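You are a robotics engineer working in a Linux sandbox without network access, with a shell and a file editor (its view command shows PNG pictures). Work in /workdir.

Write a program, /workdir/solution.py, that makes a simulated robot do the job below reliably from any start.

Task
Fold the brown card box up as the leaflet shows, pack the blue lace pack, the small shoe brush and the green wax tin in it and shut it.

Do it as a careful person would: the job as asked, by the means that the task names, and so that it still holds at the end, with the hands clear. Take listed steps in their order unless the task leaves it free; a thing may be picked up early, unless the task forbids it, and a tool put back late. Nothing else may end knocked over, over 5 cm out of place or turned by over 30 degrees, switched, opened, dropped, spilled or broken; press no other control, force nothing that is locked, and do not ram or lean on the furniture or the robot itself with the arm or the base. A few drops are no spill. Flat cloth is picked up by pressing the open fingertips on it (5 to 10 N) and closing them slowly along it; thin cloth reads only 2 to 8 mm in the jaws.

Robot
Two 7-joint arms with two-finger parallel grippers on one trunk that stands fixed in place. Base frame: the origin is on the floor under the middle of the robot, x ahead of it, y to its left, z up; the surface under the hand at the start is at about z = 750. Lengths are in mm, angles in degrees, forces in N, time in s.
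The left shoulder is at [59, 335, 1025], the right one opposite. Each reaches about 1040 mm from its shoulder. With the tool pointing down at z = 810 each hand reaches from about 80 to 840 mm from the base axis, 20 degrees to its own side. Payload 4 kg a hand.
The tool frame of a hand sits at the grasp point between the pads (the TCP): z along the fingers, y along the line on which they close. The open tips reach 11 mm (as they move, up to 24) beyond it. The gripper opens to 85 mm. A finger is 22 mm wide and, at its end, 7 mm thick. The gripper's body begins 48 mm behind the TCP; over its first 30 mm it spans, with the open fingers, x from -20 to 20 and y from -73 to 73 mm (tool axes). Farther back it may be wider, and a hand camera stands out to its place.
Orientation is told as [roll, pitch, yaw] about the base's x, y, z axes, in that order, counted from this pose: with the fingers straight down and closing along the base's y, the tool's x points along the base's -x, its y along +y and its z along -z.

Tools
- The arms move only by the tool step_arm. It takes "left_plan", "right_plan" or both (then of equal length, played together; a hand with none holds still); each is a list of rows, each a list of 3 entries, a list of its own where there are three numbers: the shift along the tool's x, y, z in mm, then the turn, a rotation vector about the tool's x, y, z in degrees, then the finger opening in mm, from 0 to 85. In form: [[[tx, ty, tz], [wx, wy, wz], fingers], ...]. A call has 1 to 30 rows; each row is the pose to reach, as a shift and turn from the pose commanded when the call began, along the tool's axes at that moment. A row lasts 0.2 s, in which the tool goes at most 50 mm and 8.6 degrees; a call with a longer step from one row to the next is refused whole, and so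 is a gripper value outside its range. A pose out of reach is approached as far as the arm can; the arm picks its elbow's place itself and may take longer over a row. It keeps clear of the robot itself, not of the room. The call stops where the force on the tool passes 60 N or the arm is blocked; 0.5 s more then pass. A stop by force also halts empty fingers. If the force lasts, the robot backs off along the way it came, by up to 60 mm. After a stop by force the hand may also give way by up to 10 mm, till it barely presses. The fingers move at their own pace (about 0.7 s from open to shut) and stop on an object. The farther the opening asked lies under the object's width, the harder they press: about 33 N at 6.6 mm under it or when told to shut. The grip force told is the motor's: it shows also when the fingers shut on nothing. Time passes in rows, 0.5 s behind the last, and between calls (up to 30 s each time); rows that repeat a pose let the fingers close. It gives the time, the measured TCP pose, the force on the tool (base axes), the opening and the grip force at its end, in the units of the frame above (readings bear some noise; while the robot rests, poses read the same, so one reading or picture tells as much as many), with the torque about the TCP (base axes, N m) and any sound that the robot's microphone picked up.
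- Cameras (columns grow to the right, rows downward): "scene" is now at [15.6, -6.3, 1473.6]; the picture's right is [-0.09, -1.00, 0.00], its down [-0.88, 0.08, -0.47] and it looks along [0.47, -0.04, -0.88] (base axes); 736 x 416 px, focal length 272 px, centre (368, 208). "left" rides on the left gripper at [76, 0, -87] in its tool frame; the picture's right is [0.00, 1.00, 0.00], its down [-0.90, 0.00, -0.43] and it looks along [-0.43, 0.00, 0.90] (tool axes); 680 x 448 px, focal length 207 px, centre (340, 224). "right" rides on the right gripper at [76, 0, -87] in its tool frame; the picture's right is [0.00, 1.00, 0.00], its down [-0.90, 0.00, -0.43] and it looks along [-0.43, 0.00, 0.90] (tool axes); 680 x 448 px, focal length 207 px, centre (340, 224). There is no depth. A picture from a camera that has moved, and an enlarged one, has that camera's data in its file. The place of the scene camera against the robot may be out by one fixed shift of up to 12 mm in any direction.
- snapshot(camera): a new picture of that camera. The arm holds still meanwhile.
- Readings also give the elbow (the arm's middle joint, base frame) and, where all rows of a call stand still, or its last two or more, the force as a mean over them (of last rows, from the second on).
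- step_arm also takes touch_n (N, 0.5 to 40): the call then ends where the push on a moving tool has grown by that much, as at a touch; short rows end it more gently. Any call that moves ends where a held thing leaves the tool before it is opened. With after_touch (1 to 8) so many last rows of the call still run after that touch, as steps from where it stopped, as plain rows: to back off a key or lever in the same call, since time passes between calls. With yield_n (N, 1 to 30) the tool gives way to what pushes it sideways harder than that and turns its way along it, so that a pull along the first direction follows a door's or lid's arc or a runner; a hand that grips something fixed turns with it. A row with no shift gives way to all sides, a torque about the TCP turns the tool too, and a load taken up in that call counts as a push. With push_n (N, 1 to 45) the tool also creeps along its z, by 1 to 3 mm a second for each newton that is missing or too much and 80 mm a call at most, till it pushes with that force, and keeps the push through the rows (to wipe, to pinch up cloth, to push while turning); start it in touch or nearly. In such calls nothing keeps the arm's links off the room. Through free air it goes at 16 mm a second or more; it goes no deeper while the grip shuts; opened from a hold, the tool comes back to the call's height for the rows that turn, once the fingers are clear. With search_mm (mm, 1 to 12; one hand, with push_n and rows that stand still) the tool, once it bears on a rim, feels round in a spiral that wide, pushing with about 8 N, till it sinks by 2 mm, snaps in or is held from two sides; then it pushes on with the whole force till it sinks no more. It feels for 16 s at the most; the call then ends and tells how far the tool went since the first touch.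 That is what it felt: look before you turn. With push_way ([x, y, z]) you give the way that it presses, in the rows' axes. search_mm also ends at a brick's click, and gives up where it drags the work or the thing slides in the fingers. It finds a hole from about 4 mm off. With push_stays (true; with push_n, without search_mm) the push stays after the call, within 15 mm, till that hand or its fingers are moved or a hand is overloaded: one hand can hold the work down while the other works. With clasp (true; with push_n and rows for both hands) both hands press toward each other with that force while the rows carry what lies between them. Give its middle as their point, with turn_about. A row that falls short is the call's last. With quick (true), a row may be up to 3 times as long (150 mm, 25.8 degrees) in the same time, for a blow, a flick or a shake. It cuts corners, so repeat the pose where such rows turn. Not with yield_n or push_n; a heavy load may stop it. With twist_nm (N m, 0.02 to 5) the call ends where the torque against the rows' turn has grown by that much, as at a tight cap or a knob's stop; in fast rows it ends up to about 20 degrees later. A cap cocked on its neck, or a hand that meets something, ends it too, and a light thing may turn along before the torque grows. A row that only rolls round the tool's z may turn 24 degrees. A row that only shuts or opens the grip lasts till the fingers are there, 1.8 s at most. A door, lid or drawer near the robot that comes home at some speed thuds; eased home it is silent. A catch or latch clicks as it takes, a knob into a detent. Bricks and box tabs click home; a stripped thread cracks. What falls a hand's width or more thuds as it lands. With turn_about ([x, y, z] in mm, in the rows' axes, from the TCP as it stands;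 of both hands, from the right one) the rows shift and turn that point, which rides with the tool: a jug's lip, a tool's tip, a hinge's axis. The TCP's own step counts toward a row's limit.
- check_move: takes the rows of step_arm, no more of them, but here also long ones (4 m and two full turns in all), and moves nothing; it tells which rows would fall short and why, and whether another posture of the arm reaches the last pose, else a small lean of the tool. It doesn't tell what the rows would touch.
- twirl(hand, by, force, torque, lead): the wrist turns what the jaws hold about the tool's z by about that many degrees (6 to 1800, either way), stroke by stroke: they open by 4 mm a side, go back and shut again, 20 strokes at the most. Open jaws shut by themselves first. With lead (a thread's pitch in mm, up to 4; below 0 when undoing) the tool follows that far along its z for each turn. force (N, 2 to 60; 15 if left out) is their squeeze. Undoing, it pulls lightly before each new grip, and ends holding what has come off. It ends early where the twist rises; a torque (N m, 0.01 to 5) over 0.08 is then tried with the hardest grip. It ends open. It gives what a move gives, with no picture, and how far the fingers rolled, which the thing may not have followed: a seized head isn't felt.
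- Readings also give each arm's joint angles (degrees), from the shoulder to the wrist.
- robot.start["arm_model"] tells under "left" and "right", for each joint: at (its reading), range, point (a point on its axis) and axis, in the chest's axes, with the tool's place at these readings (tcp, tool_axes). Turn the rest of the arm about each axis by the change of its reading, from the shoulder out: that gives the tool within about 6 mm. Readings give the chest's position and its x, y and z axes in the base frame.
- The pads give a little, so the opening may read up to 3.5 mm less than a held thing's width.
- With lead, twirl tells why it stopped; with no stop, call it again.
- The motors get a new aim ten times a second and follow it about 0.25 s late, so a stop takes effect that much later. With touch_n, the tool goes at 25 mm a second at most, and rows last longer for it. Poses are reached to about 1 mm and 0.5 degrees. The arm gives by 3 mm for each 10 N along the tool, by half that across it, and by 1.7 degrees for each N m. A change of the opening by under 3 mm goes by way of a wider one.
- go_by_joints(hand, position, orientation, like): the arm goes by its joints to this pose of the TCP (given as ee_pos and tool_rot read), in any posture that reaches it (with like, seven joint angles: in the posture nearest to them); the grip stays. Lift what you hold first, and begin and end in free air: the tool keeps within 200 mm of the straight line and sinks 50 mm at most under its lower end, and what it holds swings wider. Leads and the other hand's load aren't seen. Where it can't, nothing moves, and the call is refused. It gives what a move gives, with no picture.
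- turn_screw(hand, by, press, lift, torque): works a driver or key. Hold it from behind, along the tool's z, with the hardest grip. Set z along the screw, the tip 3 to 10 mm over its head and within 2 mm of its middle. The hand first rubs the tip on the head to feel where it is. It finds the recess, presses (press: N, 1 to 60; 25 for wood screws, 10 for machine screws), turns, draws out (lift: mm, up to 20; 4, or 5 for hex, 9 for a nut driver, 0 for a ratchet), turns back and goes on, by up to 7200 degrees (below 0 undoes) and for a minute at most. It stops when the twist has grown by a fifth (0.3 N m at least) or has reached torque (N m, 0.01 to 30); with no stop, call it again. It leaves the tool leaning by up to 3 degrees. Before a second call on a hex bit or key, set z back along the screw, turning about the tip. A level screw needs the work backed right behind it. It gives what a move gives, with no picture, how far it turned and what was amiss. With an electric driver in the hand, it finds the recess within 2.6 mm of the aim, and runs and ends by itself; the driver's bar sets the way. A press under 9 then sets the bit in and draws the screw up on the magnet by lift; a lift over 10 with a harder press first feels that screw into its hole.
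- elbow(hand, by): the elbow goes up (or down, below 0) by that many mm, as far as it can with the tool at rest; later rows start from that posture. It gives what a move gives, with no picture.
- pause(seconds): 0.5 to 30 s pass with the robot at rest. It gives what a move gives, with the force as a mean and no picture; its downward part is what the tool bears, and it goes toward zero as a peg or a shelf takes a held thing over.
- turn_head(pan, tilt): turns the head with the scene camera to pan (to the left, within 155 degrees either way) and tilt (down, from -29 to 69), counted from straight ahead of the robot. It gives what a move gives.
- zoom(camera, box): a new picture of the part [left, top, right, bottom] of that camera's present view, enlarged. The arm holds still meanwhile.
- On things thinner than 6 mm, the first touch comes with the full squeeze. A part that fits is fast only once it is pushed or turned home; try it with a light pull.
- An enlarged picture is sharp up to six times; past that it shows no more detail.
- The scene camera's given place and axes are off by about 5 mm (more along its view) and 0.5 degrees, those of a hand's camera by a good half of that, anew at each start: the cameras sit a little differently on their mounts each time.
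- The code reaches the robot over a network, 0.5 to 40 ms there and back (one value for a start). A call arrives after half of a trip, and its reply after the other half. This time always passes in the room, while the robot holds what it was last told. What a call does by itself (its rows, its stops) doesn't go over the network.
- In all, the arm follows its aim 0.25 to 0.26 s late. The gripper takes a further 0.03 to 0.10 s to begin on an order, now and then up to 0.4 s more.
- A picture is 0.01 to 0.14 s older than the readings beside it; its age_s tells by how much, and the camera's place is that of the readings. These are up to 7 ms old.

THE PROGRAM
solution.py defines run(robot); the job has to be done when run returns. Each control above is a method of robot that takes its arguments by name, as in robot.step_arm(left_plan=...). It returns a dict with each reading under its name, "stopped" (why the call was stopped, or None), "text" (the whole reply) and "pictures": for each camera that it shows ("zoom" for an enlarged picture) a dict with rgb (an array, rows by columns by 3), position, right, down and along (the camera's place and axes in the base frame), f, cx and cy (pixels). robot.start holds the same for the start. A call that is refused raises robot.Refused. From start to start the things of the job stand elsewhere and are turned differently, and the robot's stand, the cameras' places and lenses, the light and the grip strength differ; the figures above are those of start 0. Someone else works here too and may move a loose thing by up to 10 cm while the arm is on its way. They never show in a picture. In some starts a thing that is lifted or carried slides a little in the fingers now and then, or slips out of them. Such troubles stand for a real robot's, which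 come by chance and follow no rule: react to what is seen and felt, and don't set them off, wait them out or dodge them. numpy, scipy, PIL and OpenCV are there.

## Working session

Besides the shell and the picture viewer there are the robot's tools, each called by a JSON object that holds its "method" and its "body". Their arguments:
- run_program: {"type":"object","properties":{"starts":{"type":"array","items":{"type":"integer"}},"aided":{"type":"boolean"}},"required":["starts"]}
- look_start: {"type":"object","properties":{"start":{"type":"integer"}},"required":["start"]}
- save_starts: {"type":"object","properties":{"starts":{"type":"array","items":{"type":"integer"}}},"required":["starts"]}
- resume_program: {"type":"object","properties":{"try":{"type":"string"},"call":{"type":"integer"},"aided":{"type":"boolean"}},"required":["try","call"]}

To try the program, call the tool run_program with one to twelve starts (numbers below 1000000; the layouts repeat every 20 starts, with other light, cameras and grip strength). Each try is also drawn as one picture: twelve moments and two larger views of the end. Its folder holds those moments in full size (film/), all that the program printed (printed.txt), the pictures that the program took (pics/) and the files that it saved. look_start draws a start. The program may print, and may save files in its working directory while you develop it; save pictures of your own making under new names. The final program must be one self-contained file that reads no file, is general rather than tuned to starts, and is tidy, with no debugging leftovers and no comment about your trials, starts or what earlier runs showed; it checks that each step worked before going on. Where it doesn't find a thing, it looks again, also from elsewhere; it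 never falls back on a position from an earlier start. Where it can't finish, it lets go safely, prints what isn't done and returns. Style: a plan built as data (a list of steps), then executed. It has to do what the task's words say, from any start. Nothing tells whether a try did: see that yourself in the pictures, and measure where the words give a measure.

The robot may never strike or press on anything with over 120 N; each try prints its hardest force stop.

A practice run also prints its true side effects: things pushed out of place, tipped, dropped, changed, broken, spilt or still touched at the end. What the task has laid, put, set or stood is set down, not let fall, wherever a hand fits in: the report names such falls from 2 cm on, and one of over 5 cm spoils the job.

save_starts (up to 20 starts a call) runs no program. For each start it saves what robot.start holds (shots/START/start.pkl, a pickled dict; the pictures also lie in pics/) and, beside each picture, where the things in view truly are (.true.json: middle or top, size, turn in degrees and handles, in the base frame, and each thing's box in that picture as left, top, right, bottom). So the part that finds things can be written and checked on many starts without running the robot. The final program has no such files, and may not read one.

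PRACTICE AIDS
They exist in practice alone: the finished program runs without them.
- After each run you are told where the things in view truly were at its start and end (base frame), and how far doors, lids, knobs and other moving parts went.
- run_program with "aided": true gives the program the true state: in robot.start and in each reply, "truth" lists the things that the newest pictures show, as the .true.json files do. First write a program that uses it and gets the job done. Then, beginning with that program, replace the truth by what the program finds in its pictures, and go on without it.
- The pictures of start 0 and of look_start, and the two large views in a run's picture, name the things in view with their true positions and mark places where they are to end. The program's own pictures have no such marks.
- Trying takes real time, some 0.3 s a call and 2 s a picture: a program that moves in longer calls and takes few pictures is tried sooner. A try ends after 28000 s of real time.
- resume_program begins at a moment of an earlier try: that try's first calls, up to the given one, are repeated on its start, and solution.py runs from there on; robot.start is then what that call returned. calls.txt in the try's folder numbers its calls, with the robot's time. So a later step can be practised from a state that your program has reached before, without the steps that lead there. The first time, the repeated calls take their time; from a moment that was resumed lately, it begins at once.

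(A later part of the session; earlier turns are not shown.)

{"method": "run_program", "body": {"starts": [130,133,122,139,121,120], "aided": true}}

```text
start 130: the program ran to its end; ended at 291 s after 162 calls; force stops 0; side effects: none; picture: runs/033_start130/film.png
truly, at the start (base frame, mm): brown card box middle [396.0, -54.0, 751.0], turned -162.0 degrees; blue lace pack middle [295.0, 223.0, 759.0], turned -127.0 degrees; brown card box inside top [396.0, -55.0, 753.0], turned -162.0 degrees; small shoe brush middle [424.0, 278.0, 760.0], turned 52.0 degrees; green wax tin middle [581.0, 261.0, 760.0], turned -177.0 degrees; brown card box front wall middle [364.0, 42.0, 751.0], turned to -0.0 degrees (shut 90.0, open 0.0); brown card box wall top middle [356.0, 68.0, 751.0], turned to -0.0 degrees (shut 90.0, open 0.0); brown card box inner wall middle [347.0, 94.0, 751.0], turned to -0.0 degrees (shut 90.0, open 0.0); brown card box right side middle [290.0, -88.0, 751.0], turned to 0.0 degrees (shut 90.0, open 0.0); brown card box right front ear middle [259.0, 9.0, 751.0], turned to -0.0 degrees (shut 90.0, open 0.0); brown card box left side middle [501.0, -19.0, 751.0], turned to 0.0 degrees (shut 90.0, open 0.0); brown card box left front ear middle [469.0, 78.0, 751.0], turned to -0.0 degrees (shut 90.0, open 0.0); brown card box back wall middle [427.0, -149.0, 751.0], turned to -0.0 degrees (shut 90.0, open 0.0); brown card box right back ear middle [322.0, -183.0, 751.0], turned to 0.0 degrees (shut 90.0, open 0.0); brown card box left back ear middle [532.0, -115.0, 751.0], turned to 0.0 degrees (shut 90.0, open 0.0); brown card box lid middle [456.0, -240.0, 751.0], turned to 0.0 degrees (shut 90.0, open 0.0)
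truly, at the end (base frame, mm): brown card box middle [434.0, -121.0, 751.0], turned 180.0 degrees; blue lace pack middle [295.0, 223.0, 759.0], turned -127.0 degrees; brown card box inside top [434.0, -123.0, 753.0], turned 180.0 degrees; small shoe brush middle [424.0, 278.0, 760.0], turned 52.0 degrees; green wax tin middle [581.0, 261.0, 760.0], turned -177.0 degrees; brown card box wall top middle [435.0, -48.0, 800.0], turned to 79.9 degrees (shut 90.0, open 0.0); brown card box front wall middle [435.0, -44.0, 776.0], turned to 89.5 degrees (shut 90.0, open 0.0); brown card box inner wall middle [435.0, -51.0, 777.0], turned to 99.1 degrees (shut 90.0, open 0.0); brown card box left front ear middle [492.0, -48.0, 776.0], turned to 89.6 degrees (shut 90.0, open 0.0); brown card box right front ear middle [377.0, -47.0, 776.0], turned to 89.6 degrees (shut 90.0, open 0.0); brown card box lid middle [433.0, -317.0, 752.0], turned to -0.0 degrees (shut 90.0, open 0.0); brown card box lid flap middle [433.0, -408.0, 752.0], turned to 0.0 degrees (shut 90.0, open 0.0); brown card box right lid wing middle [333.0, -320.0, 752.0], turned to 0.1 degrees (shut 90.0, open 0.0); brown card box left lid wing middle [533.0, -321.0, 752.0], turned to 1.1 degrees (shut 90.0, open 0.0); brown card box right back ear middle [374.0, -196.0, 775.0], turned to 86.2 degrees (shut 90.0, open 0.0); brown card box left back ear middle [494.0, -196.0, 776.0], turned to 86.8 degrees (shut 90.0, open 0.0)
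truly, parts that move: brown card box front wall turns from 90 (shut) to 0 (open) degrees: -0 at the start, -0 to 90.7 on the way, 89.5 at the end; brown card box wall top turns from 90 (shut) to 0 (open) degrees: -0 at the start, -0 to 96.9 on the way, 79.9 at the end; brown card box inner wall turns from 90 (shut) to 0 (open) degrees: -0 at the start, -0 to 112.1 on the way, 99.1 at the end; brown card box right side turns from 90 (shut) to 0 (open) degrees: 0 at the start, 0 to 156.1 on the way, 90 at the end; brown card box right front ear turns from 90 (shut) to 0 (open) degrees: -0 at the start, -63.2 to 161.3 on the way, 89.6 at the end; brown card box left side turns from 90 (shut) to 0 (open) degrees: 0 at the start, 0 to 146.7 on the way, 89.4 at the end; brown card box left front ear turns from 90 (shut) to 0 (open) degrees: -0 at the start, -27.9 to 155.5 on the way, 89.6 at the end; brown card box back wall turns from 90 (shut) to 0 (open) degrees: -0 at the start, -1 to 1.1 on the way, 0 at the end
Trying to roll the front wall over into its slots: the tabs did not click.
Trying to roll the front wall over into its slots: the box is not to be seen.
Trying to roll the front wall over into its slots: the box is not to be seen.
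Trying to roll the front wall over into its slots: the box is not to be seen.
Not done: roll the front wall over into its slots; raise the back wall; fold the near wing in; fold the far wing in; fold the flap in; pack the blue lace pack; pack the small shoe brush; pack the green wax tin; shut the lid.

start 133: the program ran to its end; ended at 216 s after 111 calls; force stops 0; side effects: none; picture: runs/033_start133/film.png
truly, at the start (base frame, mm): brown card box middle [457.0, -134.0, 751.0], turned 134.0 degrees; blue lace pack middle [392.0, 86.0, 759.0], turned -172.0 degrees; brown card box inside top [455.0, -135.0, 753.0], turned 134.0 degrees; small shoe brush middle [427.0, 232.0, 760.0], turned -120.0 degrees; green wax tin middle [520.0, 91.0, 760.0], turned -97.0 degrees; brown card box back wall middle [385.0, -205.0, 751.0], turned to 0.0 degrees (shut 90.0, open 0.0); brown card box right front ear middle [452.0, 16.0, 751.0], turned to -0.0 degrees (shut 90.0, open 0.0); brown card box left back ear middle [462.0, -283.0, 751.0], turned to 0.0 degrees (shut 90.0, open 0.0); brown card box left side middle [534.0, -213.0, 751.0], turned to 0.0 degrees (shut 90.0, open 0.0); brown card box right back ear middle [308.0, -125.0, 751.0], turned to 0.0 degrees (shut 90.0, open 0.0); brown card box right side middle [379.0, -55.0, 751.0], turned to -0.0 degrees (shut 90.0, open 0.0); brown card box lid middle [316.0, -272.0, 751.0], turned to 0.0 degrees (shut 90.0, open 0.0); brown card box front wall middle [529.0, -64.0, 751.0], turned to -0.0 degrees (shut 90.0, open 0.0); brown card box left lid wing middle [384.0, -345.0, 751.0], turned to 0.0 degrees (shut 90.0, open 0.0); brown card box inner wall middle [567.0, -26.0, 751.0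], turned to 0.0 degrees (shut 90.0, open 0.0); brown card box wall top middle [548.0, -45.0, 751.0], turned to 0.0 degrees (shut 90.0, open 0.0)
truly, at the end (base frame, mm): brown card box middle [430.0, -194.0, 752.0], turned 179.0 degrees; blue lace pack middle [392.0, 86.0, 759.0], turned -172.0 degrees; brown card box inside top [430.0, -196.0, 753.0], turned 179.0 degrees; small shoe brush middle [427.0, 232.0, 760.0], turned -120.0 degrees; green wax tin middle [520.0, 91.0, 760.0], turned -97.0 degrees; brown card box inner wall middle [432.0, -39.0, 752.0], turned to -0.0 degrees (shut 90.0, open 0.0); brown card box wall top middle [432.0, -66.0, 752.0], turned to -0.0 degrees (shut 90.0, open 0.0); brown card box front wall middle [431.0, -93.0, 752.0], turned to 0.0 degrees (shut 90.0, open 0.0); brown card box left front ear middle [526.0, -93.0, 775.0], turned to -11.9 degrees (shut 90.0, open 0.0); brown card box right front ear middle [329.0, -96.0, 777.0], turned to -36.8 degrees (shut 90.0, open 0.0); brown card box lid middle [428.0, -390.0, 752.0], turned to -0.0 degrees (shut 90.0, open 0.0); brown card box lid flap middle [427.0, -481.0, 751.0], turned to 0.0 degrees (shut 90.0, open 0.0); brown card box left lid wing middle [529.0, -394.0, 752.0], turned to 0.3 degrees (shut 90.0, open 0.0); brown card box right lid wing middle [328.0, -392.0, 752.0], turned to 0.3 degrees (shut 90.0, open 0.0); brown card box left back ear middle [523.0, -295.0, 775.0], turned to -12.0 degrees (shut 90.0, open 0.0); brown card box right side middle [345.0, -193.0, 776.0], turned to 93.7 degrees (shut 90.0, open 0.0)
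truly, parts that move: brown card box back wall turns from 90 (shut) to 0 (open) degrees: 0 at the start, -0.9 to 0.4 on the way, 0 at the end; brown card box right front ear turns from 90 (shut) to 0 (open) degrees: -0 at the start, -66.2 to 0.3 on the way, -36.8 at the end; brown card box left back ear turns from 90 (shut) to 0 (open) degrees: 0 at the start, -27.9 to 0 on the way, -12 at the end; brown card box left side turns from 90 (shut) to 0 (open) degrees: 0 at the start, 0 to 146.7 on the way, 85.4 at the end; brown card box right back ear turns from 90 (shut) to 0 (open) degrees: 0 at the start, -66.2 to 0.3 on the way, -36.8 at the end; brown card box right side turns from 90 (shut) to 0 (open) degrees: -0 at the start, -0 to 157 on the way, 93.7 at the end; brown card box lid turns from 90 (shut) to 0 (open) degrees: 0 at the start, -0.3 to 0.1 on the way, -0 at the end; brown card box front wall turns from 90 (shut) to 0 (open) degrees: -0 at the start, -0 to 0.9 on the way, 0 at the end
Trying to raise the far side: the far side stands at only 28 degrees.
Trying to stand the sides upright: the near side stands at only 66 degrees.
Trying to stand the sides upright: the near side stands at only 66 degrees.
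Trying to stand the sides upright: the near side stands at only 66 degrees.
Trying to stand the sides upright: the near side stands at only 66 degrees.
Not done: stand the sides upright; fold the front ears in; fold the back ears in; roll the front wall over into its slots; raise the back wall; fold the near wing in; fold the far wing in; fold the flap in; pack the blue lace pack; pack the small shoe brush; pack the green wax tin; shut the lid.

start 122: the program ran to its end; ended at 13 s after 19 calls; force stops 0; side effects: none; picture: runs/033_start122/film.png
truly, at the start (base frame, mm): brown card box middle [469.0, -48.0, 751.0], turned -178.0 degrees; blue lace pack middle [302.0, 95.0, 759.0], turned 40.0 degrees; brown card box inside top [470.0, -50.0, 753.0], turned -178.0 degrees; small shoe brush middle [445.0, 271.0, 760.0], turned -145.0 degrees; green wax tin middle [633.0, 155.0, 760.0], turned 45.0 degrees; brown card box back wall middle [473.0, -149.0, 751.0], turned to -0.0 degrees (shut 90.0, open 0.0); brown card box inner wall middle [463.0, 107.0, 751.0], turned to 0.0 degrees (shut 90.0, open 0.0); brown card box right side middle [359.0, -52.0, 751.0], turned to 0.0 degrees (shut 90.0, open 0.0); brown card box right back ear middle [363.0, -152.0, 751.0], turned to 0.0 degrees (shut 90.0, open 0.0); brown card box wall top middle [464.0, 80.0, 751.0], turned to -0.0 degrees (shut 90.0, open 0.0); brown card box left side middle [580.0, -44.0, 751.0], turned to 0.0 degrees (shut 90.0, open 0.0); brown card box front wall middle [466.0, 53.0, 751.0], turned to -0.0 degrees (shut 90.0, open 0.0); brown card box left back ear middle [584.0, -144.0, 751.0], turned to 0.0 degrees (shut 90.0, open 0.0); brown card box lid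 middle [477.0, -244.0, 751.0], turned to 0.0 degrees (shut 90.0, open 0.0); brown card box right front ear middle [355.0, 50.0, 751.0], turned to -0.0 degrees (shut 90.0, open 0.0); brown card box left front ear middle [576.0, 59.0, 751.0], turned to -0.0 degrees (shut 90.0, open 0.0)
truly, at the end (base frame, mm): brown card box middle [469.0, -48.0, 751.0], turned -178.0 degrees; blue lace pack middle [302.0, 95.0, 759.0], turned 40.0 degrees; brown card box inside top [470.0, -50.0, 753.0], turned -178.0 degrees; small shoe brush middle [445.0, 271.0, 760.0], turned -145.0 degrees; green wax tin middle [633.0, 155.0, 760.0], turned 45.0 degrees; brown card box inner wall middle [463.0, 107.0, 751.0], turned to 0.0 degrees (shut 90.0, open 0.0); brown card box wall top middle [464.0, 80.0, 751.0], turned to -0.0 degrees (shut 90.0, open 0.0); brown card box front wall middle [466.0, 53.0, 751.0], turned to -0.0 degrees (shut 90.0, open 0.0); brown card box right front ear middle [355.0, 50.0, 751.0], turned to -0.0 degrees (shut 90.0, open 0.0); brown card box left front ear middle [576.0, 59.0, 751.0], turned to -0.0 degrees (shut 90.0, open 0.0); brown card box lid middle [477.0, -244.0, 751.0], turned to 0.0 degrees (shut 90.0, open 0.0); brown card box lid flap middle [481.0, -335.0, 751.0], turned to 0.0 degrees (shut 90.0, open 0.0); brown card box right lid wing middle [377.0, -251.0, 751.0], turned to 0.0 degrees (shut 90.0, open 0.0); brown card box left lid wing middle [577.0, -243.0, 751.0], turned to 0.0 degrees (shut 90.0, open 0.0); brown card box back wall middle [473.0, -149.0, 751.0], turned to -0.0 degrees (shut 90.0, open 0.0); brown card box right back ear middle [363.0, -152.0, 751.0], turned to 0.0 degrees (shut 90.0, open 0.0)
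truly, parts that move: brown card box back wall turns from 90 (shut) to 0 (open) degrees: -0 at the start, -0 to -0 on the way, -0 at the end; brown card box inner wall turns from 90 (shut) to 0 (open) degrees: 0 at the start, 0 to 0 on the way, 0 at the end; brown card box right side turns from 90 (shut) to 0 (open) degrees: 0 at the start, 0 to 0 on the way, 0 at the end; brown card box right back ear turns from 90 (shut) to 0 (open) degrees: 0 at the start, 0 to 0 on the way, 0 at the end; brown card box wall top turns from 90 (shut) to 0 (open) degrees: -0 at the start, -0 to -0 on the way, -0 at the end; brown card box left side turns from 90 (shut) to 0 (open) degrees: 0 at the start, 0 to 0 on the way, 0 at the end; brown card box front wall turns from 90 (shut) to 0 (open) degrees: -0 at the start, -0 to -0 on the way, -0 at the end; brown card box left back ear turns from 90 (shut) to 0 (open) degrees: 0 at the start, 0 to 0 on the way, 0 at the end
Trying to align the cameras: the box is not to be seen.
Trying to align the cameras: the box is not to be seen.
Trying to align the cameras: the box is not to be seen.
Trying to align the cameras: the box is not to be seen.
Not done: align the cameras; raise the far side; raise the near side; stand the sides upright; fold the front ears in; fold the back ears in; roll the front wall over into its slots; raise the back wall; fold the near wing in; fold the far wing in; fold the flap in; pack the blue lace pack; pack the small shoe brush; pack the green wax tin; shut the lid.

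start 139: the program ran to its end; ended at 237 s after 109 calls; force stops 0; side effects: none; picture: runs/033_start139/film.png
truly, at the start (base frame, mm): brown card box middle [345.0, 40.0, 751.0], turned -174.0 degrees; blue lace pack middle [588.0, 338.0, 759.0], turned 80.0 degrees; brown card box inside top [345.0, 39.0, 753.0], turned -174.0 degrees; small shoe brush middle [451.0, 328.0, 760.0], turned -86.0 degrees; green wax tin middle [347.0, 337.0, 760.0], turned 41.0 degrees; brown card box back wall middle [356.0, -60.0, 751.0], turned to -0.0 degrees (shut 90.0, open 0.0); brown card box left side middle [455.0, 52.0, 751.0], turned to 0.0 degrees (shut 90.0, open 0.0); brown card box left back ear middle [466.0, -48.0, 751.0], turned to 0.0 degrees (shut 90.0, open 0.0); brown card box right side middle [235.0, 28.0, 751.0], turned to 0.0 degrees (shut 90.0, open 0.0); brown card box front wall middle [334.0, 140.0, 751.0], turned to -0.0 degrees (shut 90.0, open 0.0); brown card box right back ear middle [246.0, -71.0, 751.0], turned to 0.0 degrees (shut 90.0, open 0.0); brown card box lid middle [366.0, -155.0, 751.0], turned to 0.0 degrees (shut 90.0, open 0.0); brown card box left front ear middle [444.0, 154.0, 751.0], turned to -0.0 degrees (shut 90.0, open 0.0); brown card box left lid wing middle [466.0, -147.0, 751.0], turned to 0.0 degrees (shut 90.0, open 0.0); brown card box wall top middle [331.0, 168.0, 751.0], turned to -0.0 degrees (shut 90.0, open 0.0); leaflet middle [666.0, -5.0, 883.0], turned -87.0 degrees
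truly, at the end (base frame, mm): brown card box middle [410.0, -120.0, 751.0], turned 179.0 degrees; blue lace pack middle [588.0, 338.0, 759.0], turned 80.0 degrees; brown card box inside top [410.0, -122.0, 753.0], turned 179.0 degrees; small shoe brush middle [451.0, 328.0, 760.0], turned -86.0 degrees; green wax tin middle [347.0, 337.0, 760.0], turned 41.0 degrees; brown card box inner wall middle [411.0, 35.0, 752.0], turned to -0.0 degrees (shut 90.0, open 0.0); brown card box wall top middle [411.0, 8.0, 752.0], turned to -0.0 degrees (shut 90.0, open 0.0); brown card box front wall middle [411.0, -20.0, 752.0], turned to 0.0 degrees (shut 90.0, open 0.0); brown card box left front ear middle [508.0, -21.0, 776.0], turned to -21.4 degrees (shut 90.0, open 0.0); brown card box right front ear middle [307.0, -24.0, 777.0], turned to -39.6 degrees (shut 90.0, open 0.0); brown card box lid middle [407.0, -317.0, 752.0], turned to -0.0 degrees (shut 90.0, open 0.0); brown card box lid flap middle [406.0, -408.0, 751.0], turned to 0.0 degrees (shut 90.0, open 0.0); brown card box right lid wing middle [307.0, -319.0, 752.0], turned to 0.1 degrees (shut 90.0, open 0.0); brown card box left lid wing middle [508.0, -321.0, 752.0], turned to 0.3 degrees (shut 90.0, open 0.0); leaflet middle [678.0, -5.0, 883.0], turned -86.0 degrees; brown card box left back ear middle [506.0, -220.0, 775.0], turned to -23.1 degrees (shut 90.0, open 0.0)
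truly, parts that move: brown card box back wall turns from 90 (shut) to 0 (open) degrees: -0 at the start, -0.9 to 0.7 on the way, 0 at the end; brown card box left side turns from 90 (shut) to 0 (open) degrees: 0 at the start, 0 to 150.6 on the way, 89.9 at the end; brown card box left back ear turns from 90 (shut) to 0 (open) degrees: 0 at the start, -44.7 to 0 on the way, -23.1 at the end; brown card box right side turns from 90 (shut) to 0 (open) degrees: 0 at the start, 0 to 159.1 on the way, 94.2 at the end; brown card box front wall turns from 90 (shut) to 0 (open) degrees: -0 at the start, -0 to 0.8 on the way, 0 at the end; brown card box right back ear turns from 90 (shut) to 0 (open) degrees: 0 at the start, -72.8 to 0 on the way, -39.6 at the end; brown card box lid turns from 90 (shut) to 0 (open) degrees: 0 at the start, -0.2 to 0.2 on the way, -0 at the end; brown card box left front ear turns from 90 (shut) to 0 (open) degrees: -0 at the start, -41.9 to 0.2 on the way, -21.4 at the end
Trying to stand the sides upright: the far side stands at only -14 degrees.
Trying to stand the sides upright: the far side stands at only -18 degrees.
Trying to stand the sides upright: the far side stands at only -18 degrees.
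Trying to stand the sides upright: the far side stands at only -18 degrees.
Not done: stand the sides upright; fold the front ears in; fold the back ears in; roll the front wall over into its slots; raise the back wall; fold the near wing in; fold the far wing in; fold the flap in; pack the blue lace pack; pack the small shoe brush; pack the green wax tin; shut the lid.

start 121: the program ran to its end; ended at 487 s after 266 calls; force stops 0; side effects: none; picture: runs/033_start121/film.png
truly, at the start (base frame, mm): brown card box middle [466.0, -100.0, 751.0], turned 150.0 degrees; blue lace pack middle [318.0, 229.0, 759.0], turned -52.0 degrees; brown card box inside top [466.0, -102.0, 753.0], turned 150.0 degrees; small shoe brush middle [498.0, 230.0, 760.0], turned 121.0 degrees; green wax tin middle [478.0, 127.0, 760.0], turned 99.0 degrees; brown card box back wall middle [416.0, -188.0, 751.0], turned to -0.0 degrees (shut 90.0, open 0.0); brown card box right side middle [370.0, -45.0, 751.0], turned to -0.0 degrees (shut 90.0, open 0.0); brown card box right back ear middle [321.0, -132.0, 751.0], turned to 0.0 degrees (shut 90.0, open 0.0); brown card box left side middle [563.0, -155.0, 751.0], turned to 0.0 degrees (shut 90.0, open 0.0); brown card box front wall middle [516.0, -13.0, 751.0], turned to -0.0 degrees (shut 90.0, open 0.0); brown card box left back ear middle [513.0, -242.0, 751.0], turned to 0.0 degrees (shut 90.0, open 0.0); brown card box wall top middle [530.0, 11.0, 751.0], turned to -0.0 degrees (shut 90.0, open 0.0); brown card box right front ear middle [421.0, 44.0, 751.0], turned to -0.0 degrees (shut 90.0, open 0.0); brown card box lid middle [369.0, -270.0, 751.0], turned to 0.0 degrees (shut 90.0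, open 0.0); brown card box left front ear middle [613.0, -66.0, 751.0], turned to -0.0 degrees (shut 90.0, open 0.0); brown card box inner wall middle [543.0, 35.0, 751.0], turned to 0.0 degrees (shut 90.0, open 0.0)
truly, at the end (base frame, mm): brown card box middle [426.0, -69.0, 751.0], turned -180.0 degrees; blue lace pack middle [401.0, -45.0, 762.0], turned 0.0 degrees; brown card box inside top [426.0, -70.0, 753.0], turned -180.0 degrees; small shoe brush middle [397.0, -102.0, 763.0], turned -180.0 degrees; green wax tin middle [471.0, -65.0, 763.0], turned 99.0 degrees; brown card box wall top middle [426.0, 5.0, 800.0], turned to 80.8 degrees (shut 90.0, open 0.0); brown card box front wall middle [426.0, 8.0, 776.0], turned to 89.5 degrees (shut 90.0, open 0.0); brown card box lid flap middle [426.0, -3.0, 781.0], turned to 87.4 degrees (shut 90.0, open 0.0); brown card box inner wall middle [426.0, 1.0, 777.0], turned to 98.2 degrees (shut 90.0, open 0.0); brown card box right front ear middle [369.0, 5.0, 776.0], turned to 89.6 degrees (shut 90.0, open 0.0); brown card box lid middle [426.0, -76.0, 800.0], turned to 92.1 degrees (shut 90.0, open 0.0); brown card box left lid wing middle [508.0, -72.0, 782.0], turned to 92.9 degrees (shut 90.0, open 0.0); brown card box right lid wing middle [345.0, -73.0, 782.0], turned to 91.1 degrees (shut 90.0, open 0.0); brown card box left side middle [513.0, -68.0, 776.0], turned to 89.2 degrees (shut 90.0, open 0.0); brown card box right side middle [340.0, -69.0, 776.0], turned to 89.8 degrees (shut 90.0, open 0.0); brown card box back wall middle [427.0, -146.0, 776.0], turned to 87.3 degrees (shut 90.0, open 0.0)
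truly, parts that move: brown card box back wall turns from 90 (shut) to 0 (open) degrees: -0 at the start, -0.7 to 90.5 on the way, 87.3 at the end; brown card box right side turns from 90 (shut) to 0 (open) degrees: -0 at the start, -0 to 155.3 on the way, 89.8 at the end; brown card box right back ear turns from 90 (shut) to 0 (open) degrees: 0 at the start, -60.7 to 156.5 on the way, 89.4 at the end; brown card box left side turns from 90 (shut) to 0 (open) degrees: 0 at the start, 0 to 146.7 on the way, 89.2 at the end; brown card box front wall turns from 90 (shut) to 0 (open) degrees: -0 at the start, -0 to 90.7 on the way, 89.5 at the end; brown card box left back ear turns from 90 (shut) to 0 (open) degrees: 0 at the start, -27.9 to 154 on the way, 89.4 at the end; brown card box wall top turns from 90 (shut) to 0 (open) degrees: -0 at the start, -0 to 96.5 on the way, 80.8 at the end; brown card box right front ear turns from 90 (shut) to 0 (open) degrees: -0 at the start, -60.7 to 159.4 on the way, 89.6 at the end
Trying to shut the lid: the box is not to be seen.
Trying to shut the lid: the box is not to be seen.
Trying to shut the lid: the box is not to be seen.
Trying to shut the lid: the box is not to be seen.
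Not done: shut the lid.

start 120: the program ran to its end; ended at 27 s after 19 calls; force stops 0; side effects: none; picture: runs/033_start120/film.png
truly, at the start (base frame, mm): brown card box middle [478.0, -141.0, 751.0], turned 169.0 degrees; blue lace pack middle [572.0, 273.0, 759.0], turned 110.0 degrees; brown card box inside top [478.0, -143.0, 753.0], turned 169.0 degrees; small shoe brush middle [479.0, 139.0, 760.0], turned -42.0 degrees; green wax tin middle [315.0, 201.0, 760.0], turned 30.0 degrees; brown card box right side middle [370.0, -120.0, 751.0], turned to 0.0 degrees (shut 90.0, open 0.0); brown card box back wall middle [460.0, -240.0, 751.0], turned to -0.0 degrees (shut 90.0, open 0.0); brown card box front wall middle [497.0, -42.0, 751.0], turned to -0.0 degrees (shut 90.0, open 0.0); brown card box right back ear middle [351.0, -219.0, 751.0], turned to 0.0 degrees (shut 90.0, open 0.0); brown card box right front ear middle [389.0, -20.0, 751.0], turned to -0.0 degrees (shut 90.0, open 0.0); brown card box wall top middle [502.0, -15.0, 751.0], turned to -0.0 degrees (shut 90.0, open 0.0); brown card box left side middle [587.0, -161.0, 751.0], turned to 0.0 degrees (shut 90.0, open 0.0); brown card box inner wall middle [507.0, 12.0, 751.0], turned to 0.0 degrees (shut 90.0, open 0.0); brown card box left back ear middle [568.0, -260.0, 751.0], turned to 0.0 degrees (shut 90.0, open 0.0); brown card box left front ear middle [606.0, -61.0, 751.0], turned to -0.0 degrees (shut 90.0, open 0.0); brown card box lid middle [442.0, -334.0, 751.0], turned to 0.0 degrees (shut 90.0, open 0.0)
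truly, at the end (base frame, mm): brown card box middle [478.0, -141.0, 751.0], turned 169.0 degrees; blue lace pack middle [572.0, 273.0, 759.0], turned 110.0 degrees; brown card box inside top [478.0, -143.0, 753.0], turned 169.0 degrees; small shoe brush middle [479.0, 139.0, 760.0], turned -42.0 degrees; green wax tin middle [315.0, 201.0, 760.0], turned 30.0 degrees; brown card box inner wall middle [507.0, 12.0, 751.0], turned to 0.0 degrees (shut 90.0, open 0.0); brown card box wall top middle [502.0, -15.0, 751.0], turned to -0.0 degrees (shut 90.0, open 0.0); brown card box front wall middle [497.0, -42.0, 751.0], turned to -0.0 degrees (shut 90.0, open 0.0); brown card box right front ear middle [389.0, -20.0, 751.0], turned to -0.0 degrees (shut 90.0, open 0.0); brown card box left front ear middle [606.0, -61.0, 751.0], turned to -0.0 degrees (shut 90.0, open 0.0); brown card box lid middle [442.0, -334.0, 751.0], turned to 0.0 degrees (shut 90.0, open 0.0); brown card box lid flap middle [425.0, -423.0, 751.0], turned to 0.0 degrees (shut 90.0, open 0.0); brown card box right lid wing middle [343.0, -318.0, 751.0], turned to 0.0 degrees (shut 90.0, open 0.0); brown card box left lid wing middle [540.0, -355.0, 751.0], turned to 0.0 degrees (shut 90.0, open 0.0); brown card box back wall middle [460.0, -240.0, 751.0], turned to -0.0 degrees (shut 90.0, open 0.0); leaflet middle [776.0, -51.0, 883.0], turned -100.0 degrees
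truly, parts that move: brown card box right side turns from 90 (shut) to 0 (open) degrees: 0 at the start, 0 to 0 on the way, 0 at the end; brown card box back wall turns from 90 (shut) to 0 (open) degrees: -0 at the start, -0 to -0 on the way, -0 at the end; brown card box front wall turns from 90 (shut) to 0 (open) degrees: -0 at the start, -0 to -0 on the way, -0 at the end; brown card box right back ear turns from 90 (shut) to 0 (open) degrees: 0 at the start, 0 to 0 on the way, 0 at the end; brown card box right front ear turns from 90 (shut) to 0 (open) degrees: -0 at the start, -0 to -0 on the way, -0 at the end; brown card box wall top turns from 90 (shut) to 0 (open) degrees: -0 at the start, -0 to -0 on the way, -0 at the end; brown card box left side turns from 90 (shut) to 0 (open) degrees: 0 at the start, 0 to 0 on the way, 0 at the end; brown card box inner wall turns from 90 (shut) to 0 (open) degrees: 0 at the start, 0 to 0 on the way, 0 at the end
Trying to align the cameras: the box is not to be seen.
Trying to align the cameras: the box is not to be seen.
Trying to align the cameras: the box is not to be seen.
Trying to align the cameras: the box is not to be seen.
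Not done: align the cameras; raise the far side; raise the near side; stand the sides upright; fold the front ears in; fold the back ears in; roll the front wall over into its slots; raise the back wall; fold the near wing in; fold the far wing in; fold the flap in; pack the blue lace pack; pack the small shoe brush; pack the green wax tin; shut the lid.
```

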